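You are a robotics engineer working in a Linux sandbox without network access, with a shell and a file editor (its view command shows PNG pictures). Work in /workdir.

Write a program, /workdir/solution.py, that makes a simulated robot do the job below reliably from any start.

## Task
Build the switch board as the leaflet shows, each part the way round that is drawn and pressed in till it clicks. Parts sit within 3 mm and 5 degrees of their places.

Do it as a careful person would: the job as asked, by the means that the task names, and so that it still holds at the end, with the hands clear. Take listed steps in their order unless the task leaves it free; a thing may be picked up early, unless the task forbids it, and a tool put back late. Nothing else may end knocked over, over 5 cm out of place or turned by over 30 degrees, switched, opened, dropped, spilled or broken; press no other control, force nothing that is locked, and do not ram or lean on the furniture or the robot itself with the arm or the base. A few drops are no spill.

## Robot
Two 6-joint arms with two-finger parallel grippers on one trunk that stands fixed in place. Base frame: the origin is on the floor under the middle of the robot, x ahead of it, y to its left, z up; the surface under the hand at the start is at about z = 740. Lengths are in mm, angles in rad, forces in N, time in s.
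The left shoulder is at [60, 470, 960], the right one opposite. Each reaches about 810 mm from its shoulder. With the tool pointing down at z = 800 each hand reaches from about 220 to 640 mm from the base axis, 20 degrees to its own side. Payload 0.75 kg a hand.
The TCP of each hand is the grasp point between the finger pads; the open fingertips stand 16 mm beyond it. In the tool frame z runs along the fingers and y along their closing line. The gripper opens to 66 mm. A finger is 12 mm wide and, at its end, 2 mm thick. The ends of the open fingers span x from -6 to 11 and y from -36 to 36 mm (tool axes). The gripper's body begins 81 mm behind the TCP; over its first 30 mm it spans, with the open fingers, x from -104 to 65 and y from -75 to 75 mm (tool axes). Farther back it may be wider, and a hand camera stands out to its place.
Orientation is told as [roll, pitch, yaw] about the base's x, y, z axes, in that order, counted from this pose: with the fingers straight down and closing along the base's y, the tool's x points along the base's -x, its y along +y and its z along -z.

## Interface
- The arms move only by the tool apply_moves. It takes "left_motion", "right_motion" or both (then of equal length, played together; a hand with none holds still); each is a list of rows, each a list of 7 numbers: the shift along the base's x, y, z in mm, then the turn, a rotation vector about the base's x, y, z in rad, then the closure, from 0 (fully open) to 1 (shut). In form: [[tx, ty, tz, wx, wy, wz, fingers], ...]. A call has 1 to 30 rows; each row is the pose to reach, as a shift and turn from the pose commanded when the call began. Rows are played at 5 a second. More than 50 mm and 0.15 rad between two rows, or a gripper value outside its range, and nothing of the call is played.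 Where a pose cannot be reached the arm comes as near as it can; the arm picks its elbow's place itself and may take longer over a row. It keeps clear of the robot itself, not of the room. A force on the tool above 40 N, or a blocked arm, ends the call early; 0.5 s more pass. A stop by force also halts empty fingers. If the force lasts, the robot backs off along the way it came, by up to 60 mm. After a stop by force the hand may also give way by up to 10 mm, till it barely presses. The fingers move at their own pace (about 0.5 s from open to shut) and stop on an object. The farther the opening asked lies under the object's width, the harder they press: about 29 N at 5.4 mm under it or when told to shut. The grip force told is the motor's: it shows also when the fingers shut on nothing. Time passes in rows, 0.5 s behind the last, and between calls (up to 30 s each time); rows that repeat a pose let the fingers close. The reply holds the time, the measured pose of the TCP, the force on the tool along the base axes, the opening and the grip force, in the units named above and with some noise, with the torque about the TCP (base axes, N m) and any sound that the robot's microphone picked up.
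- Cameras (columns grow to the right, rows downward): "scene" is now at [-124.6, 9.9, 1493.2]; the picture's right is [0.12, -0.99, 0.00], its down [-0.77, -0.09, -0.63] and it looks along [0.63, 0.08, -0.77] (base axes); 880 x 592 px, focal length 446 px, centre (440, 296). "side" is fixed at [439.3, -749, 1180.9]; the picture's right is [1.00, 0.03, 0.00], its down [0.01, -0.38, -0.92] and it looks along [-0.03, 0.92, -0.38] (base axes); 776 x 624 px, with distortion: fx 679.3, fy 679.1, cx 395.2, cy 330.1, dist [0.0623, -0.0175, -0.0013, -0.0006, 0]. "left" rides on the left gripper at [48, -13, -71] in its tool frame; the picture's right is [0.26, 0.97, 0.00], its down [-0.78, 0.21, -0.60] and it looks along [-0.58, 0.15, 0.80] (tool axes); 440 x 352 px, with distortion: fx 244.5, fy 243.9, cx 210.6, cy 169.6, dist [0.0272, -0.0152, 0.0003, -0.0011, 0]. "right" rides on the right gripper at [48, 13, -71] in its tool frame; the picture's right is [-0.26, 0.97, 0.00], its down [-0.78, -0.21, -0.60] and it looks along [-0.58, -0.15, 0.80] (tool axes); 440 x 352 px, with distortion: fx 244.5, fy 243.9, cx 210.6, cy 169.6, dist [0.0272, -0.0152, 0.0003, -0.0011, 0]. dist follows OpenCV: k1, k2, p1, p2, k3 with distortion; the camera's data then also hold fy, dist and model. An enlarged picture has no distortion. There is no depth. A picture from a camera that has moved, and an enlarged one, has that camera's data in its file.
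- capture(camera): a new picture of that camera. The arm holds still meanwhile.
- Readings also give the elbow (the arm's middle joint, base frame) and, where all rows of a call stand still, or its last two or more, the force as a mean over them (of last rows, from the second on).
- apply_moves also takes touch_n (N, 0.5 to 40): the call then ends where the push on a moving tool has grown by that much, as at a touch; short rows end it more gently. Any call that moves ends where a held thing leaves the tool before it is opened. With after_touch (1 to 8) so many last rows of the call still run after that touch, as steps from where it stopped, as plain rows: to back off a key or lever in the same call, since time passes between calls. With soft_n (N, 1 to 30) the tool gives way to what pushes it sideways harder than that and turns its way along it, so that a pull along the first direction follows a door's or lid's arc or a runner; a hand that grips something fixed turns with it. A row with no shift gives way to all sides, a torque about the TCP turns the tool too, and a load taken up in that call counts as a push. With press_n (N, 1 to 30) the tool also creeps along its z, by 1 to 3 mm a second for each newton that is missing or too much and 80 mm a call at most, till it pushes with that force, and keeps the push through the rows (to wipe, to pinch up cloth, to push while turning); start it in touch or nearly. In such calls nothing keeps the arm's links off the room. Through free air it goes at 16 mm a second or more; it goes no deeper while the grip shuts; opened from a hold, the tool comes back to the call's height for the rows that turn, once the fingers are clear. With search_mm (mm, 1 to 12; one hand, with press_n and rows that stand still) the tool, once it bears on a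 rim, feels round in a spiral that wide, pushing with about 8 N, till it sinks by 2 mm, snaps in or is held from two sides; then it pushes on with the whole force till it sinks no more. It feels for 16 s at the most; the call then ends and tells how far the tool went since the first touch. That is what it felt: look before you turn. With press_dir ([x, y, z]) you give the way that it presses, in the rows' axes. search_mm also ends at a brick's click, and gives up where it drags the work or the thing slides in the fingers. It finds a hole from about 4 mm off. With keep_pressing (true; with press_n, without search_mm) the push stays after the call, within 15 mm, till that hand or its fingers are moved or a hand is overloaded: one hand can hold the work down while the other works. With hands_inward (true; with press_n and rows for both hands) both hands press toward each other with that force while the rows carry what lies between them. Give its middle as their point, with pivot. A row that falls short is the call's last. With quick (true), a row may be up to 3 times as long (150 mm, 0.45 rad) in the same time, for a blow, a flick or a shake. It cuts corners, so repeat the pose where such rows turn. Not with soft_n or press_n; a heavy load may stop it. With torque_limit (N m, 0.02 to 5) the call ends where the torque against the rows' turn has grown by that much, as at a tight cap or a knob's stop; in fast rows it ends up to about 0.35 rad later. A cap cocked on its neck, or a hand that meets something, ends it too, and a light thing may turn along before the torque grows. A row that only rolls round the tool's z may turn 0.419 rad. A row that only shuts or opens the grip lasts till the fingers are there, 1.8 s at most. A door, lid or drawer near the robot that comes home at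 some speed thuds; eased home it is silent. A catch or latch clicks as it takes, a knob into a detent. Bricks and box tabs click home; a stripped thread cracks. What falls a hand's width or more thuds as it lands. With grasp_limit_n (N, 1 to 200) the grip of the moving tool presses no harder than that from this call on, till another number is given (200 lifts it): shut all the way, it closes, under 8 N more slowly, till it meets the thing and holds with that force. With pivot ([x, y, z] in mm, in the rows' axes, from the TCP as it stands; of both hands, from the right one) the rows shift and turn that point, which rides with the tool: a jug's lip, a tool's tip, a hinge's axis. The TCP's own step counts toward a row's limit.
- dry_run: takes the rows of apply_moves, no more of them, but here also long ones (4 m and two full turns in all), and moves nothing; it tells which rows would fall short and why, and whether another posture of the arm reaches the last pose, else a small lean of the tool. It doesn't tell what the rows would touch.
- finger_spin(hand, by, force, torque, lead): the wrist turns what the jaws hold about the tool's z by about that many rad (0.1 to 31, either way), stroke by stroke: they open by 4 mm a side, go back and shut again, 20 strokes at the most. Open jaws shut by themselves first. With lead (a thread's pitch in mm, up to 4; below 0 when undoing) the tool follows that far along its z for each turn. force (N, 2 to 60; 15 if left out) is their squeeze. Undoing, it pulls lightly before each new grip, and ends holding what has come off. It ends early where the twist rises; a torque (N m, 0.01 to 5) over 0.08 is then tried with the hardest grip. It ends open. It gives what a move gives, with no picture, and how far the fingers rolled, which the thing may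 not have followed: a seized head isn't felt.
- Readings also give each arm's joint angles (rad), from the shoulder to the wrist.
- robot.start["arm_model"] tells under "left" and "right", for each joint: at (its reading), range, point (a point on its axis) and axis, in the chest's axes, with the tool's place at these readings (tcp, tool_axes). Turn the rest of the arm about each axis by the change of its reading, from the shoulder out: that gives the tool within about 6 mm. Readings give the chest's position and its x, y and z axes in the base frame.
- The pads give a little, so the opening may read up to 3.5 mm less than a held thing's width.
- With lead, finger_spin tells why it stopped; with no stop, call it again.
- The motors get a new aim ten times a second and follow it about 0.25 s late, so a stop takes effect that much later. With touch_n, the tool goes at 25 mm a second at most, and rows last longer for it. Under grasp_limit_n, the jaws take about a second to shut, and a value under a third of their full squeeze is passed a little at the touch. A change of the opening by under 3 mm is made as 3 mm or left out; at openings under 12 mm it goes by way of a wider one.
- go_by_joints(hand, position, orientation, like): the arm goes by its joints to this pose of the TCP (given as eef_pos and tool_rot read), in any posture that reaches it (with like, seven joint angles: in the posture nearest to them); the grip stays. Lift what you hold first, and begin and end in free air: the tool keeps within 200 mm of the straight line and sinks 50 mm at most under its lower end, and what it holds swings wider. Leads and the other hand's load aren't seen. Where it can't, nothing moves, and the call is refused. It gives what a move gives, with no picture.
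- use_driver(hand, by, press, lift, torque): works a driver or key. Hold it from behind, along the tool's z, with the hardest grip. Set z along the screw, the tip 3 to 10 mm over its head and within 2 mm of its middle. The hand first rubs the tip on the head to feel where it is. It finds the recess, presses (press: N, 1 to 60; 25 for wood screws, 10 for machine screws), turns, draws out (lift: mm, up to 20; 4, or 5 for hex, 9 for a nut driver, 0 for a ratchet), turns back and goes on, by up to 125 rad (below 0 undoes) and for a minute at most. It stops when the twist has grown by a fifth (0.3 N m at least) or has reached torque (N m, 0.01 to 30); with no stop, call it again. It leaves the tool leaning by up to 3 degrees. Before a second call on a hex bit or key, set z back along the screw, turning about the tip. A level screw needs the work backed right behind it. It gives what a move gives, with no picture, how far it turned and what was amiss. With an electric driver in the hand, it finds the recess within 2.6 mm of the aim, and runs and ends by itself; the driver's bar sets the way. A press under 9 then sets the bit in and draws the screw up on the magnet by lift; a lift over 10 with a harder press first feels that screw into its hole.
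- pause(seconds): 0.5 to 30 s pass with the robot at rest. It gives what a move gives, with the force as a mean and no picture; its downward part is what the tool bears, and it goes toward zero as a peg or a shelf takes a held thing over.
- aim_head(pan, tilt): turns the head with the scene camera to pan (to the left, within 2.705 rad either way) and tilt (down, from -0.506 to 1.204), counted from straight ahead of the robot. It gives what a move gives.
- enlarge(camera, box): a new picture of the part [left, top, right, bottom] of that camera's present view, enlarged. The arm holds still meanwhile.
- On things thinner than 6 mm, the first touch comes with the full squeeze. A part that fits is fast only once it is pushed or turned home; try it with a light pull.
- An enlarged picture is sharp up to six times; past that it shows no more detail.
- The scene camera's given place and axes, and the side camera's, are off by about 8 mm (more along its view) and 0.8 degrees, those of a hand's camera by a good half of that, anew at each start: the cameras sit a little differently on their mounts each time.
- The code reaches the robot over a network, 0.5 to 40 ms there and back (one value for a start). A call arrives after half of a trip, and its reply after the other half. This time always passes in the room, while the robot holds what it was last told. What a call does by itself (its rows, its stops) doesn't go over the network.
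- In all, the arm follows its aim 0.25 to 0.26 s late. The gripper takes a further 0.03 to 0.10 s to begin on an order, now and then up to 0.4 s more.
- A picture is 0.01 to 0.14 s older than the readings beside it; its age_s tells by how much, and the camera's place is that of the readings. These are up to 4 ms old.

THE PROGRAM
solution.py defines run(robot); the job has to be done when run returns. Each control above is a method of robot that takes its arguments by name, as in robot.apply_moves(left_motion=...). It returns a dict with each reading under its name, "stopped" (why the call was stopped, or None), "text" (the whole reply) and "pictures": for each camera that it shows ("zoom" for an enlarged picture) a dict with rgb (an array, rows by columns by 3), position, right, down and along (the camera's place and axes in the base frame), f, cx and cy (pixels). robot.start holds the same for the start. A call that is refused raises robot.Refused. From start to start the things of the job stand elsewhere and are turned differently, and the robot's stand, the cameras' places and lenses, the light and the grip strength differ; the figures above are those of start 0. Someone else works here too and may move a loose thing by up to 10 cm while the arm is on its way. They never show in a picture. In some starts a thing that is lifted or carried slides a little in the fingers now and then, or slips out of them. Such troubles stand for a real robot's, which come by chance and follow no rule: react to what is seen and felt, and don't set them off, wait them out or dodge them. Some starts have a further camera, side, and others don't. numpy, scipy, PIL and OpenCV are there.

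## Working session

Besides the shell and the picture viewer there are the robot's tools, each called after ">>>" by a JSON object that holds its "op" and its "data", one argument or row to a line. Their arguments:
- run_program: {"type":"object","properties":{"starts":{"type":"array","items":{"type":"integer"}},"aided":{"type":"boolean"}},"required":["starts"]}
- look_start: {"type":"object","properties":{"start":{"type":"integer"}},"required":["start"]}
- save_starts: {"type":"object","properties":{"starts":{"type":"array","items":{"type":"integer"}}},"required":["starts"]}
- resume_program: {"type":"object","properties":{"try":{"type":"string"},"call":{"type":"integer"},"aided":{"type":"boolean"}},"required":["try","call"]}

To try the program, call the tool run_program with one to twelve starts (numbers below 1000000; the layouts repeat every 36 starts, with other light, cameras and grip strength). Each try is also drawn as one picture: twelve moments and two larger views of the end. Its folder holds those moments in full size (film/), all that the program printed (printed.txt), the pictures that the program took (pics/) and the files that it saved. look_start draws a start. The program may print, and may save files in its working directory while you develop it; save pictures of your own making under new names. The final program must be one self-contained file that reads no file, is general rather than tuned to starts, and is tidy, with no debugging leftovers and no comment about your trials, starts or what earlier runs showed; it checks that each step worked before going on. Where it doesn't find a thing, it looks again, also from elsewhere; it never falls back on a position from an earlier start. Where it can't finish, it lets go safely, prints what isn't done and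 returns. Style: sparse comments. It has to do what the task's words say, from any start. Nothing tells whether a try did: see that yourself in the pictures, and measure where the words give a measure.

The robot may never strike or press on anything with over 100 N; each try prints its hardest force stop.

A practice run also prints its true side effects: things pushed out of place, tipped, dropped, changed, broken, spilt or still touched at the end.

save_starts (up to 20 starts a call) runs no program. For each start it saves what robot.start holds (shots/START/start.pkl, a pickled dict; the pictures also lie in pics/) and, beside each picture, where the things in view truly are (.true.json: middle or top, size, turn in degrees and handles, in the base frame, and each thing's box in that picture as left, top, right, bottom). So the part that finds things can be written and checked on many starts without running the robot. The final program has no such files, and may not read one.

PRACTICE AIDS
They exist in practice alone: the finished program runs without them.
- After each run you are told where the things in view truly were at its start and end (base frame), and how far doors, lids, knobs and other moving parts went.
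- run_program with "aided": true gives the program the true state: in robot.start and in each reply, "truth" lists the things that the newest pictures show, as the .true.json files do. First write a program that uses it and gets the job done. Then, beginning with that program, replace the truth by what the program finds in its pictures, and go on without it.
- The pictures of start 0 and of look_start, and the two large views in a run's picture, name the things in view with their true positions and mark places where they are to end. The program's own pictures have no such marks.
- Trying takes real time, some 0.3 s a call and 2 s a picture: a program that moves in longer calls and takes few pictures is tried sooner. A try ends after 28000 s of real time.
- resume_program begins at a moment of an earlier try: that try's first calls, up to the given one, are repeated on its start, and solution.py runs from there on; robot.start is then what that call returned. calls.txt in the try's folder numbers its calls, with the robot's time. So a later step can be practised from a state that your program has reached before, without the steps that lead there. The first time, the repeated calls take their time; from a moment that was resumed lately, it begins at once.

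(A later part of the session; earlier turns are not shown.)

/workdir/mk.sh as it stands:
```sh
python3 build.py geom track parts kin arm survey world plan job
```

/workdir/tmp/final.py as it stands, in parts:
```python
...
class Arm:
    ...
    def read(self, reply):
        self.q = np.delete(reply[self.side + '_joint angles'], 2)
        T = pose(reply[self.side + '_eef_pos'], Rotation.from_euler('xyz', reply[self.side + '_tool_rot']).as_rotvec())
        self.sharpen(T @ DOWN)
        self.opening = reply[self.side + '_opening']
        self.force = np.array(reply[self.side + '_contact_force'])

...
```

```bash
cd /workdir && sed -n 1690,2090p tmp/final.py
```

```text
            if arm.mount_score < 0.45:
                arm.calibrate_camera()
            if arm.mount_score > 0.3:
                self.locate(arm)
        arm.suspect = not arm.errors.any()

    # ------------------------------------------------------------ looking

    def survey(self):
        self.park()
        self.robot.call('aim_head', pan=0, tilt=0.9)
        view, tiles = View(self.robot.call('capture', camera='scene')['pictures']['scene']), []
        for spot in itertools.product((380, 630), (-540, -180, 180, 540), [BENCH_Z + 10]):
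            half = 235 * view.f / apply(inv(view.T), spot)[2] * view.size / view.size[0]
            middle = np.clip(view.project(spot), half, view.size - half)
            tiles.append(self.robot.enlarge('scene', np.r_[middle - half, middle + half]))
        self.world.survey(tiles)

    def look_around(self, kind):
        """Looks down on the bench with the hands' cameras, from one place after another, till a missing part shows."""
        for arm, (x, y) in itertools.product(self.arms, LOOKOUTS):
            tool = hand((x, -y * SIDES[arm.side], 980), np.pi - 0.25 * SIDES[arm.side], -0.63)
            if np.isfinite(strain(arm, tool)) and not self.world.spare(kind):
                self.park(arm)
                self.travel(arm, tool, 66)
                size, corners = np.tile(arm.camera.size, 2), itertools.product((0, 0.43), repeat=2)
                tiles = [self.robot.enlarge(arm.side, size * (u, v, u + 0.56, v + 0.56)) for u, v in corners]
                correction = arm.tool @ arm.mount @ inv(View(tiles[0]).told)
                self.world.search(tiles, correction, fingers(arm.tool, arm.opening))

    def refit(self, view, thing, doubts):
        """Corrects the pose of a thing from a hand's picture."""
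        top = thing.T @ pose(0.8 * thing.shape.high[2] * Z)
        T, score = refined(view, thing.shape, thing.T, top, doubts, self.others(thing))
        if score < (0.2 if not thing.upright else 0.5 if thing.large else 0.25):
            self.world.forget(thing)
            raise Setback(f'the {thing.kind} is not where it was')
        thing.T = T

    def check_side_up(self, view, thing):
        """Tells whether a fallen part lies on the side that was thought, and corrects its pose."""
        shape, others = thing.shape, self.others(thing)
        score = refined(view, shape, thing.T, pose(thing.middle), [ANYHOW], others)[1]
        if score < 0.45:
            floor = apply(thing.T, shape.corners)[:, 2].min()
            ways = stances(shape, SIDES_UP, 12, floor=BENCH_Z if floor < BENCH_Z + 8 else floor)
            ways = [flat(*thing.middle[:2], 0) @ T for T in ways]
            fits = [refined(view, shape, T, pose(apply(T, shape.middle)), [FALLEN], others) for T in ways]
            T, best = max(fits, key=lambda fit: fit[1])
            if best > max(score + 0.12, 0.4):
                thing.T = T
                return False
        return True

    def check_way_round(self, view, thing):
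        """Tells whether a part that has look-alike turns lies as was thought, and corrects its pose."""
        others, part = self.others(thing), [(thing.shape, np.eye(4))]
        fits = [Fit([view], part, thing.T @ turn, IN_PLACE[0], others) for turn in look_alikes(thing.kind)]
        scores = [fit.score + telltale_score(view, thing.kind, fit.T, others) for fit in fits]
        if max(scores) > scores[0] + 0.05:
            thing.T = fits[np.argmax(scores)].T
            return False
        return True

    def fit_held(self, enough):
        """Corrects the pose of the carried part in the hand, searching widely unless the fit is good enough."""
        carry, arm, shape = self.carry, self.carry.arm, self.carry.thing.shape
        if arm.opening < carry.grip.width - 6:
            raise Setback(f'the {carry.thing.kind} has left the fingers')
        if not self.in_sight(arm.tool, shape, arm.tool @ carry.held):
            return
        view = arm.look([(shape, arm.tool @ carry.held)], 9)
        tips, known = arm.tool @ pose(TIP), arm.tool @ carry.gripped
        others = self.others(carry.thing) + fingers(arm.tool, arm.opening)
        plumb = tips @ pose(turn=np.arctan2(-tips[2, 0], -tips[2, 2]) * Y)
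        pivot, doubts = (plumb, (HELD_FAST, SLID)) if carry.grip.square else (tips, (ASKEW, TWISTED))
        T, score = refined(view, shape, known, pivot, doubts, others)
        if score < enough:
            turned = [tips @ pose(turn=pitch * Y) for pitch in (-0.5, -0.33, -0.16, 0, 0.16, 0.33, 0.5)]
            fits = [refined(view, shape, pivot @ inv(tips) @ known, pivot, [SLID_FAR], others) for pivot in turned]
            T, score = max(fits + [(T, score)], key=lambda fit: fit[1] + 0.15 * (fit[0] is T))
        if score < min(enough, 0.2):
            raise Setback(f'the {carry.thing.kind} does not show in the hand')
        carry.held = inv(arm.tool) @ T
        if norm(gap(T, known) * np.repeat([1, 30], 3)) > 2:
            carry.gripped = carry.held

    def fit_board(self, seat):
        """The seat as the carrying hand's camera shows it."""
        carry = self.carry
        view = carry.arm.look()
        held = [(carry.thing.shape, carry.arm.tool @ carry.held)]
        board = placed(inv(seat), solids_of(self.world.fitted))
        fit = search(view, board, seat, np.repeat([1.0, 0.005], 3), 8, held, 2)
        return fit.T

    # ------------------------------------------------------------ handling

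    def confirm(self, carry):
        """Takes a close look at the part to be taken up, and tells whether the plan still holds."""
        arm, thing, grip = carry.arm, carry.thing, carry.grip
        before, turn = thing.middle, inv(thing.T) @ carry.start
        view = self.approach(arm, carry.start @ grip.tool, HOVER, grip.opening, thing)
        if not (thing.upright or thing.large or self.check_side_up(view, thing)):
            return False
        self.refit(view, thing, [ON_BATTENS if thing.large else ON_BENCH if thing.upright else ANYHOW])
        keyed = thing.kind in TELLTALES and not thing.large
        if keyed and not self.check_way_round(arm.look(solids_of([thing])), thing):
            return False
        carry.start = thing.T @ turn
        return norm(thing.middle - before) < 5

    def pick(self, carry):
        arm, thing, grip = carry.arm, carry.thing, carry.grip
        tips = apply(carry.start @ grip.tool, TIP)
        arm.move(raised(arm.within_reach(carry.start @ grip.tool, tips), 10), 7)
        arm.sink(TIP, tips, tips[2] - 1)
        if norm(apply(arm.tool, TIP) - tips) > 4:
            raise Setback(f'the fingers did not get round the {thing.kind}')
        arm.grip(0, grasp_limit_n=grip.squeeze)
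        if abs(arm.opening + 1 - grip.width) > 3.5:
            arm.grip(max(grip.opening, arm.opening + 6))
            raise Setback(f'the fingers missed the {thing.kind}')
        offset = twist(pose(-TIP) @ inv(arm.tool) @ carry.start @ grip.tool @ pose(TIP)) * (1, 0, 1, 1, 1, 0)
        carry.held = carry.gripped = pose(TIP + offset[:3], offset[3:]) @ pose(-TIP) @ inv(grip.tool)
        self.carry = carry
        arm.lift(25)

    def bring(self, place, height, enough=0.55):
        """Takes the carried part over a place and measures it there."""
        self.travel(self.carry.arm, self.holding_at(place, height))
        self.locate(self.carry.arm)
        self.fit_held(enough)

    def holding_at(self, place, height=0):
        """The tool pose that holds the carried part over a place, leaning as the whole way down needs it."""
        carry, point = self.carry, place[:3, 3]
        lowest = carry.arm.within_reach(place @ inv(carry.held), point, 0 if carry.thing.large else EASE)
        return carry.arm.within_reach(raised(lowest, height), point + height * Z)

    def lowest_hold(self, place):
        """The height over a place down to which the hand has room."""
        carry, tool = self.carry, self.holding_at(place)
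        tips = np.vstack([finger_points(opening) for opening in (carry.grip.width, carry.grip.width + 6)])
        return max(1 - carry.terrain.clearance(apply(tool, tips), 0),
                   4 - carry.terrain.clearance(apply(tool, HAND_POINTS), 4))

    def let_go(self):
        carry, arm, self.carry = self.carry, self.carry.arm, None
        carry.thing.T, carry.thing.handled = arm.tool @ carry.held, True
        for opening in (carry.grip.opening, carry.grip.width + 6, carry.grip.width + 3.5):
            if carry.terrain.clearance(apply(arm.tool, finger_points(opening)), 0) > 0:
                break
        arm.grip(opening)
        arm.lift(HOVER)

    def set_down(self, place, seen=True):
        carry, arm = self.carry, self.carry.arm
        self.bring(place, HOVER, 0.55 * seen)
        if self.lowest_hold(place) > 3:
            carry.held = inv(carry.grip.tool)
        touch = 0 if seen else 12
        arm.move(self.holding_at(place, touch + 8), 7, free=False)
        arm.sink(carry.held[:3, 3], place[:3, 3] - 1.5 * Z, place[2, 3] + touch)
        self.let_go()
        carry.thing.T = flat(*(carry.thing.T - place)[:2, 3], 0) @ place

    def feel_in(self, goal, rim):
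        """Lowers the carried part into an opening, with light pushes where it sticks, and tells whether it arrived."""
        arm, point = self.carry.arm, self.carry.held[:3, 3]
        try:
            arrived = arm.sink(point, goal, rim)
            for force in (2.5, 4.5, 0):
                if not arrived:
                    before = arm.tool
                    arm.push(before, force)
                    arrived = gap(before, arm.tool)[2] > 1.2 and arm.sink(point, goal, np.inf)
            return arrived
        except Setback:
            arm.grip(0)
            return False

    def insert(self, step):
        carry, arm = self.carry, self.carry.arm
        seat, step.presses, depth = carry.goal, (), max(1.5, step.entry - 10)
        vantage = self.vantage(self.holding_at(raised(seat, depth)), carry.thing.shape, seat, step.entry + 12 - depth)
        self.bring(raised(seat, depth), vantage + 14)
        for tap, (along, across) in enumerate(SEARCH_PATTERN):
            low = depth + max(self.lowest_hold(raised(carry.goal, depth)), 0)
            if low > max(step.entry - 2.5, step.release + 1.5):
                raise Setback(f'the {step.kind} has shifted too far in the fingers')
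            arm.move(self.holding_at(raised(seat, depth), vantage), 5)
            seat = self.fit_board(carry.goal)
            if depth + vantage > step.entry + 18:
                arm.move(self.holding_at(raised(seat, depth), step.entry + 12 - depth), 5)
            sideways = unit(arm.tool[:3, 1] * (1, 1, 0))
            meant = inv(seat) @ self.holding_at(raised(seat, depth)) @ carry.held
            goal = seat[:3, 3] + along * np.cross(sideways, Z) + across * sideways + low * Z
            arrived = self.feel_in(goal, seat[2, 3] + step.entry)
            self.fit_held(0 if arrived else 0.4)
            there = inv(seat) @ arm.tool @ carry.held
            highest = there[2, 3] + np.abs(there - meant)[2, :2] @ np.minimum(carry.thing.shape.high[:2], 22)
            leeway = np.interp(step.entry - highest, (0.5, 1.5, 3, 13), (1.3 + 0.3 * tap, 3, 3, 8))
            if norm(there[:2, 3]) < leeway and highest < max(step.entry - 1.5, low + 1.5 + 0.3 * tap * arrived):
                self.let_go()
                carry.thing.T = raised(carry.goal, 2)
                return
            arm.lift(depth + vantage + 10 - there[2, 3], 5)
        raise Setback(f'the {step.kind} does not go in')

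    def press(self, step, thing):
        """Pushes a part that stands in its place with the fingertips, harder and harder, till it clicks."""
        seat, clicks = self.seat(step), self.robot.clicks
        arm, tool, opening = plan_press(self.arms, Terrain(self.world, thing), step, seat)
        view = self.approach(arm, seat @ tool, step.entry + 14, max(opening, 50), thing)
        self.refit(view, thing, (IN_PLACE, ANYHOW))
        if not self.stands_in(thing, step):
            return False
        step.presses += (tool,)
        there = inv(seat) @ thing.T
        jammed = there[2, 3] > 4.5 and not thing.large
        high_side = np.clip(-there[:2, 2] / 0.08, -1, 1) * 0.55 * thing.shape.high[:2] * (jammed and not opening)
        goal = seat @ flat(*high_side, 0) @ tool
        tips = apply(goal, TIP)
        arm.grip(opening)
        arm.move(raised(goal, max(there[2, 3], 2) + 8), 6, free=False)
        arm.sink(TIP, tips - Z, tips[2] + 1)
        try:
            for force in (4, 8, 12, 15, 18, 21, 24, 27, 30):
                height = gap(arm.tool, goal, TIP)[2]
                if self.robot.clicks > clicks or norm(gap(goal, arm.tool, TIP)[:2]) > 5:
                    break
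                if force > 12 and (height > 4.5 or high_side.any()):
                    break
                arm.push(goal, force)
            arm.push(goal, 0)
        except Setback as stop:
            print(stop)
        if height > 4.5:
            thing.T = raised(thing.T, height - there[2, 3])
        else:
            thing.T = seat @ flat(0, 0, 2, yaw_of(there))
        arm.lift(25)
        return self.robot.clicks > clicks

    # ------------------------------------------------------------ the steps

    def stands_in(self, thing, step):
        """Whether a part is far enough in the place of a step to be pressed home."""
        there = inv(self.seat(step)) @ thing.T
        top = apply(there, 0.6 * thing.shape.high[2] * Z)
        turned = wrap(yaw_of(there), 2 * np.pi / len(symmetries(step.kind)))
        return (thing.kind == step.kind and norm(top[:2]) < 3.5 and tilt_of(there) < 0.25 and abs(turned) < 0.2
                and there[2, 3] < (step.entry - 1.5 if len(step.presses) < 3 else 4.5))

    def is_down(self, thing, step):
        """Whether a part has been pressed and lies at the level of its seat."""
        return bool(step.presses) and self.stands_in(thing, step) and (thing.T - self.seat(step))[2, 3] < 3

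    def choose(self, step):
        def carry_of(thing, regrip):
            return Transfer(self.arms, Terrain(self.world, thing), thing, self.seat(step), step, regrip)

        self.look_around(step.kind)
        spare = self.world.spare(step.kind)
        if not spare:
            self.world.mirages.clear()
            raise Setback(f'no {step.kind} is in sight')
        for thing in sorted(spare, key=lambda thing: (thing.upright, carry_of(thing, False).cost)):
            carry = carry_of(thing, True)
            if np.isfinite(carry.cost):
                return carry
            if not carry.in_reach:
                self.world.forget(thing)
        raise Setback(f'no grip takes the {step.kind} to its place')

    def advance(self, step):
        """Does the next thing that a step needs."""
        thing = next((thing for thing in self.world.loose if self.stands_in(thing, step)), None)
        if not thing:
            carry = self.choose(step)
            if self.confirm(carry):
                try:
                    self.pick(carry)
                    self.insert(step) if carry.final else self.set_down(carry.goal)
                except Setback:
                    step.failed_grips += (carry.grip.tool,)
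                    raise
        elif self.press(step, thing) or (self.is_down(thing, step) and self.clicked_before(step)):
            step.presses, step.has_clicked = (), True
            self.count_in(step, thing)
        elif step.presses and len(step.presses) % 3 == 0:
            raise Setback(f'the {step.kind} does not click')

    def clicked_before(self, step):
        """Whether a click that was heard earlier, be it along with another part's pop, belongs to a step's part."""
        return step.has_clicked or self.unclicked() < 0 or (self.robot.fresh_click and len(step.presses) > 1)

    def count_in(self, step, thing):
        step.thing, thing.T, self.robot.fresh_click = thing, self.seat(step), False
        self.world.fitted.append(thing)

    def unclicked(self):
        return sum(step.thing is not None for step in self.steps) - self.robot.clicks

    def press_again(self, step):
        thing, step.thing = step.thing, None
        self.world.fitted.remove(thing)
        try:
            self.press(step, thing)
        except Setback as setback:
            print(setback)
        if thing not in self.world.things or not self.stands_in(thing, step):
            raise Setback(f'the {step.kind} has come out')
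        self.count_in(step, thing)

    def mend(self, near):
        """Presses on the fitted parts round a step's place till those that popped out have clicked in again."""
        fitted, box = [step for step in self.steps if step.thing], self.world.things[0]
        if any(norm((thing.middle - box.middle)[:2]) < 115 and not thing.upright for thing in self.world.loose):
            return
        for step in sorted(fitted[2:] or fitted, key=lambda step: step.thing.distance(apply(self.seat(near), 10 * Z))):
            if self.unclicked() > 0 and len(step.presses) < 2:
                self.press_again(step)
        if self.unclicked() <= 0:
            for step in fitted:
                step.presses = ()

    def free_hand(self):
        for seen in (True, False, False):
            carry = self.carry
            if carry and carry.arm.opening > 5:
                try:
                    carry.arm.lift(20)
                    carry.goal = carry.refuge()
                    self.set_down(carry.goal, seen)
                except Setback as setback:
                    print(setback)
                    carry.held = carry.gripped = inv(carry.grip.tool)
        if self.carry:
            self.let_go()

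    def recover(self):
        """Gets the hand free and looks over the bench again."""
        self.free_hand()
        self.survey()
        for arm in self.arms:
            if arm.suspect:
                self.calibrate(arm)
        self.upset = False

    def next_step(self):
        waiting = [step for step in self.steps if not step.thing] or self.steps[-1:] * self.unclicked()
        due = [step for step in waiting if step.stage == waiting[0].stage and step.tries < MOST_TRIES]
        return min(due, key=lambda step: step.tries // 8, default=None)

    def build(self):
        while (step := self.next_step()) and self.robot.time < MOST_SECONDS:
            step.tries += 1
            try:
                if self.upset:
                    self.recover()
                self.mend(step)
                if not step.thing:
                    self.advance(step)
                    self.mend(step)
            except MISHAPS as setback:
                print(setback)
                self.upset = True
                step.setbacks += 1
                for arm in self.arms * (step.setbacks % 3 == 0):
                    arm.suspect = True

    def leave(self):
        for _ in range(3):
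            try:
                self.free_hand()
                self.park()
            except MISHAPS as setback:
                print(setback)

    def report(self):
        left = [step.kind for step in self.steps if not step.thing]
        if left:
            print('Not done, still to be fitted:', ', '.join(left))
        elif self.unclicked() > 0:
            print('Not done: all parts are in their places, but one was heard to pop out and not to click in again.')
        else:
            print('All parts have clicked in.')


def run(robot):
    job = Job(robot)
    try:
        job.build()
    finally:
        job.leave()
    job.report()
```

```bash
cd /workdir && export OMP_NUM_THREADS=1 OPENBLAS_NUM_THREADS=1 && FINAL=1 sh mk.sh && cmp solution.py tmp/final.py && cp solution.py tmp/final_035.py && python3 -c "import ast;ast.parse(open('solution.py').read())" && (python3 -m pyflakes solution.py 2>&1 | head) ; timeout 500 python3 fake.py 3 1 2>&1 | tail -5
```

```text
python3.13: No module named pyflakes
                                                 ~~~~~~~~~~~~~~~~~~~~~~~~^^^^^^^^^^^^^^^^^^^^^^^^^^^^^^^^^^^^^^^^^^^^^^^^^^^
  File "/workdir/fake.py", line 74, in <lambda>
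    import os; r=Fake(int(sys.argv[1])); run,TAG=(lambda m:(m.run,m.TAG))(__import__('solution' if sys.argv[2:] else 'job')); os.chdir('tmp'); run(r); print(r.t)
                                                                  ^^^^^
AttributeError: module 'solution' has no attribute 'TAG'
```

```bash
cd /workdir && export OMP_NUM_THREADS=1 OPENBLAS_NUM_THREADS=1 && grep -n "TAG" fake.py | cut -c1-220; grep -n "TAG" src/*.py | grep -v "src/x" | cut -c1-160 | head -20; cmp solution.py tmp/final.py && echo same
```

```text
49:            if TAG[0]=='press' and apply(T,TIP)[2]<apply(forward(k,s.q[k]),TIP)[2] and len(rows)<8 and (d<-.8 or s.touch):
54:                if d<-1.3: print('!!! HIT',t.kind,round(d,1),TAG[0])
74:    import os; r=Fake(int(sys.argv[1])); run,TAG=(lambda m:(m.run,m.TAG))(__import__('solution' if sys.argv[2:] else 'job')); os.chdir('tmp'); run(r); print(r.t)
src/arm.py:162:        LOG.append(dict(side=self.side, goal=path[-1], aim=self.aim, way=self.way, q=self.q, start=start, free=free, tool=self.tool, force=self.f
src/arm.py:179:            print([l for l in reply['text'].splitlines() if 'reach' in l], self.q, TAG[0])  # DEV
src/arm.py:225:        LOG.append(dict(side=self.side, shift=SHIFTS[best], wanted=wanted, expected=wanted - miss[best], got=apply(self.tool, point) - before, le
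src/arm.py:240:            if TAG[0] == 'insert': print('   sink', (at - (*goal[:2], rim)).round(1))  # DEV
src/arm.py:268:        LOG.append(dict(side=self.side, pic=1, T=view.T, tool=self.tool, q=self.q, opening=self.opening, tag=TAG[0], time=CLOCK[0]))  # DEV
src/arm.py:311:LOG, TAG, CLOCK = [], [None], [0]  # DEV
src/arm_old.py:121:        LOG.append(dict(side=self.side, goal=path[-1], aim=self.aim, way=self.way, q=self.q, start=start, free=free, tool=self.tool, force=se
src/arm_old.py:155:        LOG.append(dict(side=self.side, pic=picture, T=view.T, tool=self.tool, q=self.q, opening=self.opening, tag=TAG[0], time=self.reply['t
src/arm_old.py:184:LOG, TAG = [], [None]  # DEV
src/job.py:95:        TAG[0] = 'survey'  # DEV
src/job.py:110:        TAG[0] = 'around'  # DEV
src/job.py:202:        TAG[0] = 'pick'  # DEV
src/job.py:263:        TAG[0] = 'set'  # DEV
src/job.py:293:        TAG[0] = 'insert'  # DEV
src/job.py:324:        TAG[0] = 'press'  # DEV
src/w0.py:28:    TAG[0]='pick'; a.closure=1-min(66,width+16)/66
same
```

```bash
cd /workdir && export OMP_NUM_THREADS=1 OPENBLAS_NUM_THREADS=1 && python3 - <<'E'
t=open('fake.py').read()
if 'class StackTag' not in t:
    t=t.replace("(m.run,m.TAG)","(m.run,getattr(m,'TAG',None) or StackTag())")
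    t="""class StackTag:
    def __getitem__(s,k):
        import sys
        f=sys._getframe()
        while f:
            if f.f_code.co_name in ('press','pick','insert','set_down'): return f.f_code.co_name
            f=f.f_back
"""+t
    open('fake.py','w').write(t)
E
timeout 500 python3 fake.py 3 1 2>&1 | tail -5
```

```text
All parts have clicked in.
1217.6000000000938
```

>>> {"op": "run_program", "data": {
  "starts": [139,140,141,142,143,144,145,146,147,148,149,150]
}}

```text
start 139: the program ran to its end; ended at 1685 s after 1131 calls; force stops 0; side effects: none; picture: runs/035_start139/film.png
truly, at the start (base frame, mm): neutral link middle [392.0, -315.0, 751.0], turned 179.0 degrees; earth link middle [437.0, 195.0, 751.0], turned 124.0 degrees; grid frame middle [632.0, 385.0, 758.0], turned -88.0 degrees; three-pin outlet middle [381.0, 366.0, 754.0], turned -94.0 degrees; three-pin outlet middle [437.0, 14.0, 754.0], turned -117.0 degrees; fan regulator middle [451.0, 365.0, 759.0], turned 91.0 degrees; light switch middle [506.0, 526.0, 756.0], turned -25.0 degrees; light switch middle [405.0, 140.0, 756.0], turned -89.0 degrees; light switch middle [511.0, 255.0, 756.0], turned 160.0 degrees; light switch middle [394.0, -138.0, 756.0], turned 4.0 degrees; light switch middle [472.0, -268.0, 756.0], turned 6.0 degrees; light switch middle [390.0, -274.0, 756.0], turned -90.0 degrees; fuse base middle [455.0, -144.0, 754.0], turned -64.0 degrees; neon indicator middle [449.0, 555.0, 754.0], turned 8.0 degrees; bell push middle [450.0, -204.0, 756.0], turned 147.0 degrees; aerial outlet middle [447.0, -75.0, 757.0], turned 137.0 degrees
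truly, at the end (base frame, mm): neutral link middle [605.0, 135.0, 761.0], turned -90.0 degrees; earth link middle [605.0, 45.0, 761.0], turned 90.0 degrees; grid frame middle [605.0, 90.0, 797.0], turned -90.0 degrees; three-pin outlet middle [650.0, 158.0, 793.0], turned -90.0 degrees; three-pin outlet middle [650.0, 90.0, 793.0], turned -90.0 degrees; fan regulator middle [560.0, 90.0, 798.0], turned -90.0 degrees; light switch middle [650.0, 57.0, 795.0], turned -90.0 degrees; light switch middle [560.0, 146.0, 795.0], turned 90.0 degrees; light switch middle [650.0, 124.0, 795.0], turned 90.0 degrees; light switch middle [560.0, 169.0, 795.0], turned 90.0 degrees; light switch middle [560.0, 56.0, 795.0], turned 90.0 degrees; light switch middle [560.0, 11.0, 795.0], turned 90.0 degrees; fuse base middle [650.0, 34.0, 793.0], turned 90.0 degrees; neon indicator middle [650.0, 12.0, 793.0], turned -90.0 degrees; bell push middle [560.0, 124.0, 795.0], turned -89.0 degrees; aerial outlet middle [560.0, 34.0, 795.0], turned 90.0 degrees
the fingers did not get round the neutral link
All parts have clicked in.

start 140: the program ran to its end; ended at 1939 s after 1292 calls; force stops 0; side effects: none; picture: runs/035_start140/film.png
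truly, at the start (base frame, mm): neutral link middle [370.0, -374.0, 751.0], turned -154.0 degrees; earth link middle [327.0, 406.0, 751.0], turned -153.0 degrees; grid frame middle [578.0, 329.0, 758.0], turned -92.0 degrees; three-pin outlet middle [344.0, 168.0, 754.0], turned -135.0 degrees; three-pin outlet middle [353.0, -108.0, 754.0], turned -68.0 degrees; fan regulator middle [421.0, 468.0, 759.0], turned -127.0 degrees; light switch middle [619.0, 194.0, 756.0], turned -97.0 degrees; light switch middle [522.0, -110.0, 756.0], turned 97.0 degrees; light switch middle [428.0, 244.0, 756.0], turned -166.0 degrees; light switch middle [370.0, 97.0, 756.0], turned 120.0 degrees; light switch middle [441.0, -371.0, 756.0], turned -161.0 degrees; light switch middle [450.0, -116.0, 756.0], turned -159.0 degrees; fuse base middle [419.0, -39.0, 754.0], turned 25.0 degrees; neon indicator middle [335.0, 32.0, 754.0], turned -85.0 degrees; bell push middle [368.0, -207.0, 756.0], turned 34.0 degrees; aerial outlet middle [371.0, 355.0, 757.0], turned -80.0 degrees
truly, at the end (base frame, mm): neutral link middle [554.0, 85.0, 761.0], turned -90.0 degrees; earth link middle [554.0, -5.0, 761.0], turned 90.0 degrees; grid frame middle [554.0, 40.0, 797.0], turned -90.0 degrees; three-pin outlet middle [599.0, 40.0, 793.0], turned -90.0 degrees; three-pin outlet middle [599.0, 108.0, 793.0], turned -90.0 degrees; fan regulator middle [509.0, 40.0, 798.0], turned -90.0 degrees; light switch middle [509.0, 96.0, 795.0], turned -90.0 degrees; light switch middle [509.0, -39.0, 795.0], turned 90.0 degrees; light switch middle [599.0, 7.0, 795.0], turned -90.0 degrees; light switch middle [599.0, 74.0, 795.0], turned 90.0 degrees; light switch middle [509.0, 6.0, 795.0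], turned 90.0 degrees; light switch middle [509.0, 119.0, 795.0], turned 90.0 degrees; fuse base middle [599.0, -16.0, 793.0], turned -90.0 degrees; neon indicator middle [599.0, -38.0, 793.0], turned -90.0 degrees; bell push middle [509.0, 74.0, 795.0], turned -90.0 degrees; aerial outlet middle [509.0, -16.0, 795.0], turned 90.0 degrees
All parts have clicked in.

start 141: the program ran to its end; ended at 1864 s after 1228 calls; force stops 0; side effects: none; picture: runs/035_start141/film.png
truly, at the start (base frame, mm): neutral link middle [410.0, -138.0, 751.0], turned 13.0 degrees; earth link middle [625.0, 189.0, 751.0], turned -19.0 degrees; grid frame middle [579.0, 330.0, 758.0], turned -87.0 degrees; three-pin outlet middle [421.0, 213.0, 754.0], turned -148.0 degrees; three-pin outlet middle [322.0, 95.0, 754.0], turned 48.0 degrees; fan regulator middle [381.0, 393.0, 759.0], turned -88.0 degrees; light switch middle [388.0, 464.0, 756.0], turned -100.0 degrees; light switch middle [410.0, 75.0, 756.0], turned 57.0 degrees; light switch middle [416.0, 298.0, 756.0], turned 23.0 degrees; light switch middle [426.0, 0.0, 756.0], turned 44.0 degrees; light switch middle [363.0, -339.0, 756.0], turned 118.0 degrees; light switch middle [386.0, -272.0, 756.0], turned 71.0 degrees; fuse base middle [325.0, 181.0, 754.0], turned 7.0 degrees; neon indicator middle [305.0, 324.0, 754.0], turned 4.0 degrees; bell push middle [345.0, -131.0, 756.0], turned -145.0 degrees; aerial outlet middle [345.0, 17.0, 757.0], turned -176.0 degrees
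truly, at the end (base frame, mm): neutral link middle [554.0, 85.0, 761.0], turned 90.0 degrees; earth link middle [554.0, -5.0, 761.0], turned -90.0 degrees; grid frame middle [554.0, 40.0, 797.0], turned -90.0 degrees; three-pin outlet middle [599.0, 40.0, 793.0], turned -90.0 degrees; three-pin outlet middle [599.0, 107.0, 793.0], turned -90.0 degrees; fan regulator middle [509.0, 40.0, 798.0], turned 90.0 degrees; light switch middle [510.0, -39.0, 795.0], turned 90.0 degrees; light switch middle [509.0, 118.0, 795.0], turned 90.0 degrees; light switch middle [599.0, 73.0, 795.0], turned -90.0 degrees; light switch middle [509.0, 96.0, 795.0], turned 90.0 degrees; light switch middle [510.0, 6.0, 795.0], turned 90.0 degrees; light switch middle [600.0, 6.0, 795.0], turned 90.0 degrees; fuse base middle [600.0, -17.0, 793.0], turned -90.0 degrees; neon indicator middle [600.0, -39.0, 793.0], turned -90.0 degrees; bell push middle [509.0, 73.0, 795.0], turned -90.0 degrees; aerial outlet middle [510.0, -17.0, 795.0], turned -90.0 degrees
the earth link has shifted too far in the fingers
stopped in row 5 (left hand): the held thing left the tool; the commanded pose is now the measured one
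All parts have clicked in.

start 142: the program ran to its end; ended at 2294 s after 1472 calls; force stops 2, the hardest at 40 N; side effects: none; picture: runs/035_start142/film.png
truly, at the start (base frame, mm): neutral link middle [539.0, -167.0, 751.0], turned -1.0 degrees; earth link middle [460.0, 160.0, 751.0], turned -88.0 degrees; grid frame middle [742.0, 251.0, 754.0], turned 167.0 degrees; three-pin outlet middle [362.0, 110.0, 754.0], turned 41.0 degrees; three-pin outlet middle [358.0, -80.0, 754.0], turned -151.0 degrees; fan regulator middle [343.0, 326.0, 759.0], turned -66.0 degrees; light switch middle [323.0, 396.0, 756.0], turned -9.0 degrees; light switch middle [437.0, 91.0, 756.0], turned 160.0 degrees; light switch middle [468.0, 365.0, 756.0], turned 60.0 degrees; light switch middle [560.0, 118.0, 756.0], turned 88.0 degrees; light switch middle [417.0, -161.0, 756.0], turned -100.0 degrees; light switch middle [387.0, -234.0, 756.0], turned 61.0 degrees; fuse base middle [437.0, -79.0, 754.0], turned 161.0 degrees; neon indicator middle [409.0, 193.0, 754.0], turned -127.0 degrees; bell push middle [358.0, -330.0, 756.0], turned 141.0 degrees; aerial outlet middle [405.0, 260.0, 757.0], turned -61.0 degrees
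truly, at the end (base frame, mm): neutral link middle [555.0, 35.0, 761.0], turned -90.0 degrees; earth link middle [555.0, -55.0, 761.0], turned 89.0 degrees; grid frame middle [555.0, -10.0, 797.0], turned -90.0 degrees; three-pin outlet middle [600.0, 58.0, 793.0], turned -90.0 degrees; three-pin outlet middle [600.0, -9.0, 793.0], turned -90.0 degrees; fan regulator middle [510.0, -10.0, 798.0], turned 90.0 degrees; light switch middle [600.0, 24.0, 795.0], turned -90.0 degrees; light switch middle [511.0, -89.0, 795.0], turned 91.0 degrees; light switch middle [510.0, 46.0, 795.0], turned 90.0 degrees; light switch middle [510.0, 69.0, 795.0], turned 90.0 degrees; light switch middle [510.0, -44.0, 795.0], turned 91.0 degrees; light switch middle [600.0, -43.0, 795.0], turned -90.0 degrees; fuse base middle [600.0, -66.0, 793.0], turned 90.0 degrees; neon indicator middle [601.0, -88.0, 793.0], turned 90.0 degrees; bell push middle [510.0, 24.0, 794.0], turned 90.0 degrees; aerial outlet middle [510.0, -66.0, 795.0], turned 90.0 degrees
the aerial outlet is not where it was
the cover does not click
stopped in row 4 (right hand): the force on the tool passed its limit at 40 N (the readings are from after the stop); the commanded pose is now the measured one
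no hand can press the regulator
stopped in row 3 (right hand): the force on the tool passed its limit at 40 N (the readings are from after the stop); the commanded pose is now the measured one
All parts have clicked in.

start 143: the program ran to its end; ended at 1686 s after 1099 calls; force stops 0; side effects: none; picture: runs/035_start143/film.png
truly, at the start (base frame, mm): neutral link middle [395.0, -42.0, 751.0], turned 60.0 degrees; earth link middle [362.0, 255.0, 751.0], turned -165.0 degrees; grid frame middle [582.0, 292.0, 758.0], turned -92.0 degrees; three-pin outlet middle [454.0, 198.0, 754.0], turned -90.0 degrees; three-pin outlet middle [373.0, -277.0, 754.0], turned -119.0 degrees; fan regulator middle [438.0, 398.0, 759.0], turned -152.0 degrees; light switch middle [373.0, 480.0, 756.0], turned -90.0 degrees; light switch middle [433.0, -126.0, 756.0], turned 145.0 degrees; light switch middle [337.0, 327.0, 756.0], turned -9.0 degrees; light switch middle [560.0, 133.0, 756.0], turned 27.0 degrees; light switch middle [372.0, -215.0, 756.0], turned -92.0 degrees; light switch middle [421.0, -375.0, 756.0], turned -27.0 degrees; fuse base middle [349.0, 62.0, 754.0], turned 101.0 degrees; neon indicator middle [420.0, 24.0, 754.0], turned -66.0 degrees; bell push middle [360.0, -126.0, 756.0], turned 43.0 degrees; aerial outlet middle [420.0, 94.0, 757.0], turned 147.0 degrees
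truly, at the end (base frame, mm): neutral link middle [555.0, 35.0, 761.0], turned 90.0 degrees; earth link middle [555.0, -55.0, 761.0], turned 90.0 degrees; grid frame middle [555.0, -10.0, 797.0], turned -90.0 degrees; three-pin outlet middle [600.0, 58.0, 793.0], turned -90.0 degrees; three-pin outlet middle [600.0, -10.0, 793.0], turned -90.0 degrees; fan regulator middle [510.0, -10.0, 798.0], turned 90.0 degrees; light switch middle [509.0, 69.0, 795.0], turned 90.0 degrees; light switch middle [510.0, -89.0, 795.0], turned 90.0 degrees; light switch middle [600.0, 24.0, 795.0], turned -90.0 degrees; light switch middle [510.0, 46.0, 795.0], turned 90.0 degrees; light switch middle [600.0, -43.0, 795.0], turned 90.0 degrees; light switch middle [510.0, -44.0, 795.0], turned 90.0 degrees; fuse base middle [600.0, -66.0, 793.0], turned 90.0 degrees; neon indicator middle [600.0, -88.0, 793.0], turned -90.0 degrees; bell push middle [510.0, 24.0, 795.0], turned 90.0 degrees; aerial outlet middle [510.0, -66.0, 795.0], turned 90.0 degrees
the switch is not where it was
All parts have clicked in.

start 144: the program ran to its end; ended at 1798 s after 1317 calls; force stops 0; side effects: none; picture: runs/035_start144/film.png
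truly, at the start (base frame, mm): neutral link middle [389.0, 20.0, 751.0], turned -92.0 degrees; earth link middle [412.0, 95.0, 751.0], turned -82.0 degrees; grid frame middle [589.0, 385.0, 758.0], turned 176.0 degrees; three-pin outlet middle [436.0, 563.0, 754.0], turned 136.0 degrees; three-pin outlet middle [349.0, -67.0, 754.0], turned 42.0 degrees; fan regulator middle [352.0, 433.0, 759.0], turned 107.0 degrees; light switch middle [507.0, 570.0, 756.0], turned 126.0 degrees; light switch middle [344.0, 191.0, 756.0], turned 39.0 degrees; light switch middle [343.0, 4.0, 756.0], turned -168.0 degrees; light switch middle [448.0, -13.0, 756.0], turned -108.0 degrees; light switch middle [381.0, -232.0, 756.0], turned 132.0 degrees; light switch middle [372.0, -182.0, 756.0], turned -92.0 degrees; fuse base middle [363.0, 83.0, 754.0], turned -177.0 degrees; neon indicator middle [420.0, 221.0, 754.0], turned -11.0 degrees; bell push middle [454.0, -89.0, 756.0], turned 132.0 degrees; aerial outlet middle [430.0, 427.0, 757.0], turned -34.0 degrees
truly, at the end (base frame, mm): neutral link middle [555.0, 184.0, 761.0], turned -90.0 degrees; earth link middle [555.0, 94.0, 761.0], turned -91.0 degrees; grid frame middle [555.0, 139.0, 797.0], turned -90.0 degrees; three-pin outlet middle [600.0, 139.0, 793.0], turned -90.0 degrees; three-pin outlet middle [600.0, 207.0, 793.0], turned -90.0 degrees; fan regulator middle [510.0, 139.0, 798.0], turned -90.0 degrees; light switch middle [510.0, 196.0, 795.0], turned 90.0 degrees; light switch middle [510.0, 218.0, 795.0], turned 90.0 degrees; light switch middle [600.0, 106.0, 795.0], turned -90.0 degrees; light switch middle [600.0, 173.0, 795.0], turned -90.0 degrees; light switch middle [510.0, 61.0, 795.0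], turned 90.0 degrees; light switch middle [510.0, 106.0, 795.0], turned -90.0 degrees; fuse base middle [600.0, 83.0, 793.0], turned -90.0 degrees; neon indicator middle [600.0, 61.0, 793.0], turned -90.0 degrees; bell push middle [510.0, 173.0, 795.0], turned 91.0 degrees; aerial outlet middle [510.0, 83.0, 795.0], turned 90.0 degrees
the neutral link is not where it was
the cover does not click
All parts have clicked in.

start 145: the program ran to its end; ended at 1479 s after 1043 calls; force stops 0; side effects: none; picture: runs/035_start145/film.png
truly, at the start (base frame, mm): neutral link middle [327.0, -180.0, 751.0], turned -64.0 degrees; earth link middle [287.0, 117.0, 751.0], turned -91.0 degrees; grid frame middle [585.0, 486.0, 758.0], turned -152.0 degrees; three-pin outlet middle [319.0, 44.0, 754.0], turned 99.0 degrees; three-pin outlet middle [375.0, 242.0, 754.0], turned 21.0 degrees; fan regulator middle [333.0, 623.0, 759.0], turned -19.0 degrees; light switch middle [271.0, 539.0, 756.0], turned -2.0 degrees; light switch middle [599.0, 285.0, 756.0], turned 20.0 degrees; light switch middle [298.0, 412.0, 756.0], turned 28.0 degrees; light switch middle [302.0, 242.0, 756.0], turned 109.0 degrees; light switch middle [398.0, -126.0, 756.0], turned 95.0 degrees; light switch middle [343.0, -259.0, 756.0], turned -141.0 degrees; fuse base middle [354.0, 161.0, 754.0], turned 150.0 degrees; neon indicator middle [338.0, 511.0, 754.0], turned 49.0 degrees; bell push middle [320.0, -86.0, 756.0], turned 172.0 degrees; aerial outlet middle [368.0, 365.0, 757.0], turned -5.0 degrees
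truly, at the end (base frame, mm): neutral link middle [505.0, 185.0, 761.0], turned -90.0 degrees; earth link middle [505.0, 95.0, 761.0], turned 90.0 degrees; grid frame middle [505.0, 140.0, 797.0], turned -90.0 degrees; three-pin outlet middle [550.0, 141.0, 793.0], turned -90.0 degrees; three-pin outlet middle [550.0, 208.0, 793.0], turned -90.0 degrees; fan regulator middle [460.0, 140.0, 798.0], turned 90.0 degrees; light switch middle [460.0, 219.0, 795.0], turned -90.0 degrees; light switch middle [550.0, 174.0, 795.0], turned 90.0 degrees; light switch middle [460.0, 196.0, 795.0], turned -90.0 degrees; light switch middle [550.0, 107.0, 795.0], turned -90.0 degrees; light switch middle [460.0, 106.0, 795.0], turned 90.0 degrees; light switch middle [460.0, 61.0, 795.0], turned 90.0 degrees; fuse base middle [550.0, 84.0, 793.0], turned 90.0 degrees; neon indicator middle [550.0, 62.0, 793.0], turned -90.0 degrees; bell push middle [460.0, 174.0, 795.0], turned 90.0 degrees; aerial outlet middle [460.0, 84.0, 795.0], turned 90.0 degrees
the fuse base is not where it was
All parts have clicked in.

start 146: the program ran to its end; ended at 2689 s after 1743 calls; force stops 0; side effects: none; picture: runs/035_start146/film.png
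truly, at the start (base frame, mm): neutral link middle [453.0, -398.0, 751.0], turned -138.0 degrees; earth link middle [413.0, 412.0, 751.0], turned -50.0 degrees; grid frame middle [578.0, 279.0, 758.0], turned -90.0 degrees; three-pin outlet middle [330.0, 72.0, 754.0], turned 161.0 degrees; three-pin outlet middle [358.0, -175.0, 754.0], turned -109.0 degrees; fan regulator middle [346.0, 320.0, 759.0], turned -124.0 degrees; light switch middle [323.0, 426.0, 756.0], turned 79.0 degrees; light switch middle [379.0, -64.0, 756.0], turned -14.0 degrees; light switch middle [331.0, 144.0, 756.0], turned 155.0 degrees; light switch middle [376.0, -401.0, 756.0], turned -86.0 degrees; light switch middle [388.0, -255.0, 756.0], turned -168.0 degrees; light switch middle [444.0, -255.0, 756.0], turned -104.0 degrees; fuse base middle [434.0, 12.0, 754.0], turned -10.0 degrees; neon indicator middle [410.0, 108.0, 754.0], turned 34.0 degrees; bell push middle [501.0, -150.0, 756.0], turned 127.0 degrees; aerial outlet middle [338.0, 224.0, 757.0], turned -85.0 degrees
truly, at the end (base frame, mm): neutral link middle [555.0, 35.0, 761.0], turned 90.0 degrees; earth link middle [555.0, -55.0, 761.0], turned -90.0 degrees; grid frame middle [555.0, -10.0, 797.0], turned -90.0 degrees; three-pin outlet middle [600.0, 57.0, 793.0], turned -90.0 degrees; three-pin outlet middle [600.0, -10.0, 793.0], turned -90.0 degrees; fan regulator middle [510.0, -10.0, 798.0], turned 90.0 degrees; light switch middle [510.0, 69.0, 795.0], turned -90.0 degrees; light switch middle [510.0, 46.0, 795.0], turned 90.0 degrees; light switch middle [600.0, 24.0, 795.0], turned 90.0 degrees; light switch middle [509.0, -89.0, 795.0], turned 90.0 degrees; light switch middle [599.0, -44.0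, 795.0], turned -90.0 degrees; light switch middle [509.0, -44.0, 795.0], turned 90.0 degrees; fuse base middle [599.0, -66.0, 793.0], turned -90.0 degrees; neon indicator middle [599.0, -89.0, 793.0], turned 90.0 degrees; bell push middle [510.0, 24.0, 795.0], turned 90.0 degrees; aerial outlet middle [509.0, -66.0, 795.0], turned 90.0 degrees
the cover does not click
the cover has shifted too far in the fingers
no hand can press the regulator
no hand can press the fuse base
no hand can press the regulator
no hand can press the fuse base
All parts have clicked in.

start 147: the program ran to its end; ended at 1788 s after 1168 calls; force stops 0; side effects: none; picture: runs/035_start147/film.png
truly, at the start (base frame, mm): neutral link middle [577.0, -156.0, 751.0], turned 177.0 degrees; earth link middle [398.0, 362.0, 751.0], turned -22.0 degrees; grid frame middle [584.0, 323.0, 758.0], turned -23.0 degrees; three-pin outlet middle [299.0, 145.0, 754.0], turned -169.0 degrees; three-pin outlet middle [356.0, -183.0, 754.0], turned -91.0 degrees; fan regulator middle [294.0, 372.0, 759.0], turned 35.0 degrees; light switch middle [329.0, 298.0, 756.0], turned -71.0 degrees; light switch middle [303.0, -106.0, 756.0], turned -65.0 degrees; light switch middle [308.0, 59.0, 756.0], turned -133.0 degrees; light switch middle [505.0, 155.0, 756.0], turned -108.0 degrees; light switch middle [292.0, -373.0, 756.0], turned -16.0 degrees; light switch middle [376.0, -304.0, 756.0], turned 106.0 degrees; fuse base middle [365.0, -24.0, 754.0], turned -19.0 degrees; neon indicator middle [443.0, 150.0, 754.0], turned 93.0 degrees; bell push middle [346.0, -369.0, 756.0], turned -35.0 degrees; aerial outlet middle [298.0, -271.0, 757.0], turned 158.0 degrees
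truly, at the end (base frame, mm): earth link middle [505.0, -54.0, 761.0], turned 90.0 degrees; grid frame middle [505.0, -9.0, 797.0], turned -90.0 degrees; three-pin outlet middle [550.0, 58.0, 793.0], turned -90.0 degrees; three-pin outlet middle [550.0, -9.0, 793.0], turned -90.0 degrees; fan regulator middle [460.0, -9.0, 798.0], turned 90.0 degrees; light switch middle [550.0, 24.0, 795.0], turned 90.0 degrees; light switch middle [460.0, -43.0, 795.0], turned -90.0 degrees; light switch middle [460.0, 69.0, 795.0], turned 90.0 degrees; light switch middle [460.0, 47.0, 795.0], turned -90.0 degrees; light switch middle [550.0, -43.0, 795.0], turned 90.0 degrees; light switch middle [460.0, -88.0, 795.0], turned -90.0 degrees; fuse base middle [550.0, -66.0, 793.0], turned 90.0 degrees; neon indicator middle [550.0, -88.0, 793.0], turned -90.0 degrees; bell push middle [460.0, 24.0, 795.0], turned -90.0 degrees; aerial outlet middle [460.0, -66.0, 795.0], turned 90.0 degrees; regulator knob middle [460.0, -9.0, 815.0], turned -29.0 degrees
All parts have clicked in.

start 148: the program ran to its end; ended at 2068 s after 1374 calls; force stops 0; side effects: none; picture: runs/035_start148/film.png
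truly, at the start (base frame, mm): neutral link middle [354.0, -257.0, 751.0], turned 30.0 degrees; earth link middle [462.0, 284.0, 751.0], turned -88.0 degrees; grid frame middle [580.0, 275.0, 758.0], turned -90.0 degrees; three-pin outlet middle [395.0, 8.0, 754.0], turned -148.0 degrees; three-pin outlet middle [440.0, -289.0, 754.0], turned -102.0 degrees; fan regulator middle [460.0, 427.0, 759.0], turned -64.0 degrees; light switch middle [403.0, 225.0, 756.0], turned -101.0 degrees; light switch middle [352.0, 145.0, 756.0], turned -141.0 degrees; light switch middle [384.0, 393.0, 756.0], turned -165.0 degrees; light switch middle [428.0, 142.0, 756.0], turned -119.0 degrees; light switch middle [390.0, -70.0, 756.0], turned 70.0 degrees; light switch middle [354.0, -333.0, 756.0], turned -162.0 degrees; fuse base middle [389.0, -199.0, 754.0], turned -80.0 degrees; neon indicator middle [345.0, -130.0, 754.0], turned 160.0 degrees; bell push middle [436.0, -411.0, 756.0], turned 61.0 degrees; aerial outlet middle [314.0, 3.0, 757.0], turned -171.0 degrees
truly, at the end (base frame, mm): neutral link middle [555.0, 35.0, 761.0], turned -90.0 degrees; earth link middle [555.0, -55.0, 761.0], turned 90.0 degrees; grid frame middle [555.0, -10.0, 797.0], turned -90.0 degrees; three-pin outlet middle [600.0, 58.0, 793.0], turned -90.0 degrees; three-pin outlet middle [600.0, -10.0, 793.0], turned -90.0 degrees; fan regulator middle [510.0, -10.0, 798.0], turned 90.0 degrees; light switch middle [510.0, -89.0, 795.0], turned -90.0 degrees; light switch middle [510.0, 69.0, 795.0], turned -90.0 degrees; light switch middle [600.0, 24.0, 795.0], turned 90.0 degrees; light switch middle [510.0, -44.0, 795.0], turned -90.0 degrees; light switch middle [510.0, 46.0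, 795.0], turned 90.0 degrees; light switch middle [600.0, -44.0, 795.0], turned -90.0 degrees; fuse base middle [600.0, -66.0, 793.0], turned 90.0 degrees; neon indicator middle [600.0, -89.0, 793.0], turned -90.0 degrees; bell push middle [510.0, 24.0, 795.0], turned -90.0 degrees; aerial outlet middle [510.0, -66.0, 795.0], turned -90.0 degrees
the outlet is not where it was
the cover does not click
All parts have clicked in.

start 149: the program ran to its end; ended at 1640 s after 1106 calls; force stops 0; side effects: none; picture: runs/035_start149/film.png
truly, at the start (base frame, mm): neutral link middle [394.0, 83.0, 751.0], turned 77.0 degrees; earth link middle [394.0, 302.0, 751.0], turned 35.0 degrees; grid frame middle [528.0, 305.0, 758.0], turned -89.0 degrees; three-pin outlet middle [474.0, 487.0, 754.0], turned -26.0 degrees; three-pin outlet middle [322.0, -129.0, 754.0], turned 62.0 degrees; fan regulator middle [396.0, 416.0, 759.0], turned -72.0 degrees; light switch middle [312.0, 193.0, 756.0], turned 39.0 degrees; light switch middle [323.0, -64.0, 756.0], turned -80.0 degrees; light switch middle [303.0, 289.0, 756.0], turned -139.0 degrees; light switch middle [327.0, 1.0, 756.0], turned 36.0 degrees; light switch middle [399.0, -155.0, 756.0], turned 6.0 degrees; light switch middle [365.0, -315.0, 756.0], turned -53.0 degrees; fuse base middle [297.0, -205.0, 754.0], turned -8.0 degrees; neon indicator middle [396.0, 229.0, 754.0], turned 155.0 degrees; bell push middle [289.0, -338.0, 756.0], turned -163.0 degrees; aerial outlet middle [306.0, 80.0, 757.0], turned 3.0 degrees
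truly, at the end (base frame, mm): neutral link middle [505.0, 86.0, 761.0], turned 90.0 degrees; earth link middle [505.0, -4.0, 761.0], turned 91.0 degrees; grid frame middle [505.0, 41.0, 797.0], turned -90.0 degrees; three-pin outlet middle [550.0, 41.0, 793.0], turned -90.0 degrees; three-pin outlet middle [550.0, 108.0, 793.0], turned -90.0 degrees; fan regulator middle [460.0, 41.0, 798.0], turned 90.0 degrees; light switch middle [550.0, 74.0, 795.0], turned 90.0 degrees; light switch middle [460.0, 119.0, 795.0], turned -90.0 degrees; light switch middle [550.0, 7.0, 795.0], turned -90.0 degrees; light switch middle [460.0, 97.0, 795.0], turned 90.0 degrees; light switch middle [460.0, 7.0, 795.0], turned 90.0 degrees; light switch middle [460.0, -38.0, 795.0], turned -90.0 degrees; fuse base middle [550.0, -16.0, 793.0], turned -90.0 degrees; neon indicator middle [550.0, -38.0, 793.0], turned 91.0 degrees; bell push middle [460.0, 74.0, 795.0], turned 90.0 degrees; aerial outlet middle [460.0, -16.0, 795.0], turned 90.0 degrees
the switch is not where it was
All parts have clicked in.

start 150: the program ran to its end; ended at 1638 s after 1096 calls; force stops 0; side effects: none; picture: runs/035_start150/film.png
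truly, at the start (base frame, mm): neutral link middle [328.0, 213.0, 751.0], turned -107.0 degrees; earth link middle [394.0, 203.0, 751.0], turned 1.0 degrees; grid frame middle [609.0, 395.0, 758.0], turned -90.0 degrees; three-pin outlet middle [440.0, 455.0, 754.0], turned 83.0 degrees; three-pin outlet middle [330.0, -71.0, 754.0], turned -169.0 degrees; fan regulator middle [351.0, 445.0, 759.0], turned -19.0 degrees; light switch middle [391.0, 552.0, 756.0], turned 10.0 degrees; light switch middle [354.0, 82.0, 756.0], turned -80.0 degrees; light switch middle [338.0, -11.0, 756.0], turned 68.0 degrees; light switch middle [366.0, -147.0, 756.0], turned -76.0 degrees; light switch middle [399.0, -206.0, 756.0], turned -86.0 degrees; light switch middle [452.0, -123.0, 756.0], turned 29.0 degrees; fuse base middle [398.0, -86.0, 754.0], turned -176.0 degrees; neon indicator middle [399.0, 273.0, 754.0], turned -89.0 degrees; bell push middle [432.0, 71.0, 756.0], turned 179.0 degrees; aerial outlet middle [406.0, 2.0, 757.0], turned -146.0 degrees
truly, at the end (base frame, mm): neutral link middle [554.0, 135.0, 761.0], turned 90.0 degrees; earth link middle [554.0, 45.0, 761.0], turned -91.0 degrees; grid frame middle [554.0, 90.0, 797.0], turned -90.0 degrees; three-pin outlet middle [599.0, 90.0, 793.0], turned -90.0 degrees; three-pin outlet middle [599.0, 157.0, 793.0], turned -90.0 degrees; fan regulator middle [509.0, 90.0, 798.0], turned 90.0 degrees; light switch middle [599.0, 56.0, 795.0], turned -90.0 degrees; light switch middle [599.0, 124.0, 795.0], turned 90.0 degrees; light switch middle [509.0, 146.0, 795.0], turned 90.0 degrees; light switch middle [509.0, 169.0, 795.0], turned -90.0 degrees; light switch middle [509.0, 11.0, 795.0], turned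 90.0 degrees; light switch middle [509.0, 56.0, 795.0], turned 90.0 degrees; fuse base middle [599.0, 34.0, 793.0], turned -90.0 degrees; neon indicator middle [599.0, 11.0, 793.0], turned -90.0 degrees; bell push middle [509.0, 124.0, 795.0], turned 90.0 degrees; aerial outlet middle [509.0, 34.0, 795.0], turned -90.0 degrees
the switch is not where it was
All parts have clicked in.
```

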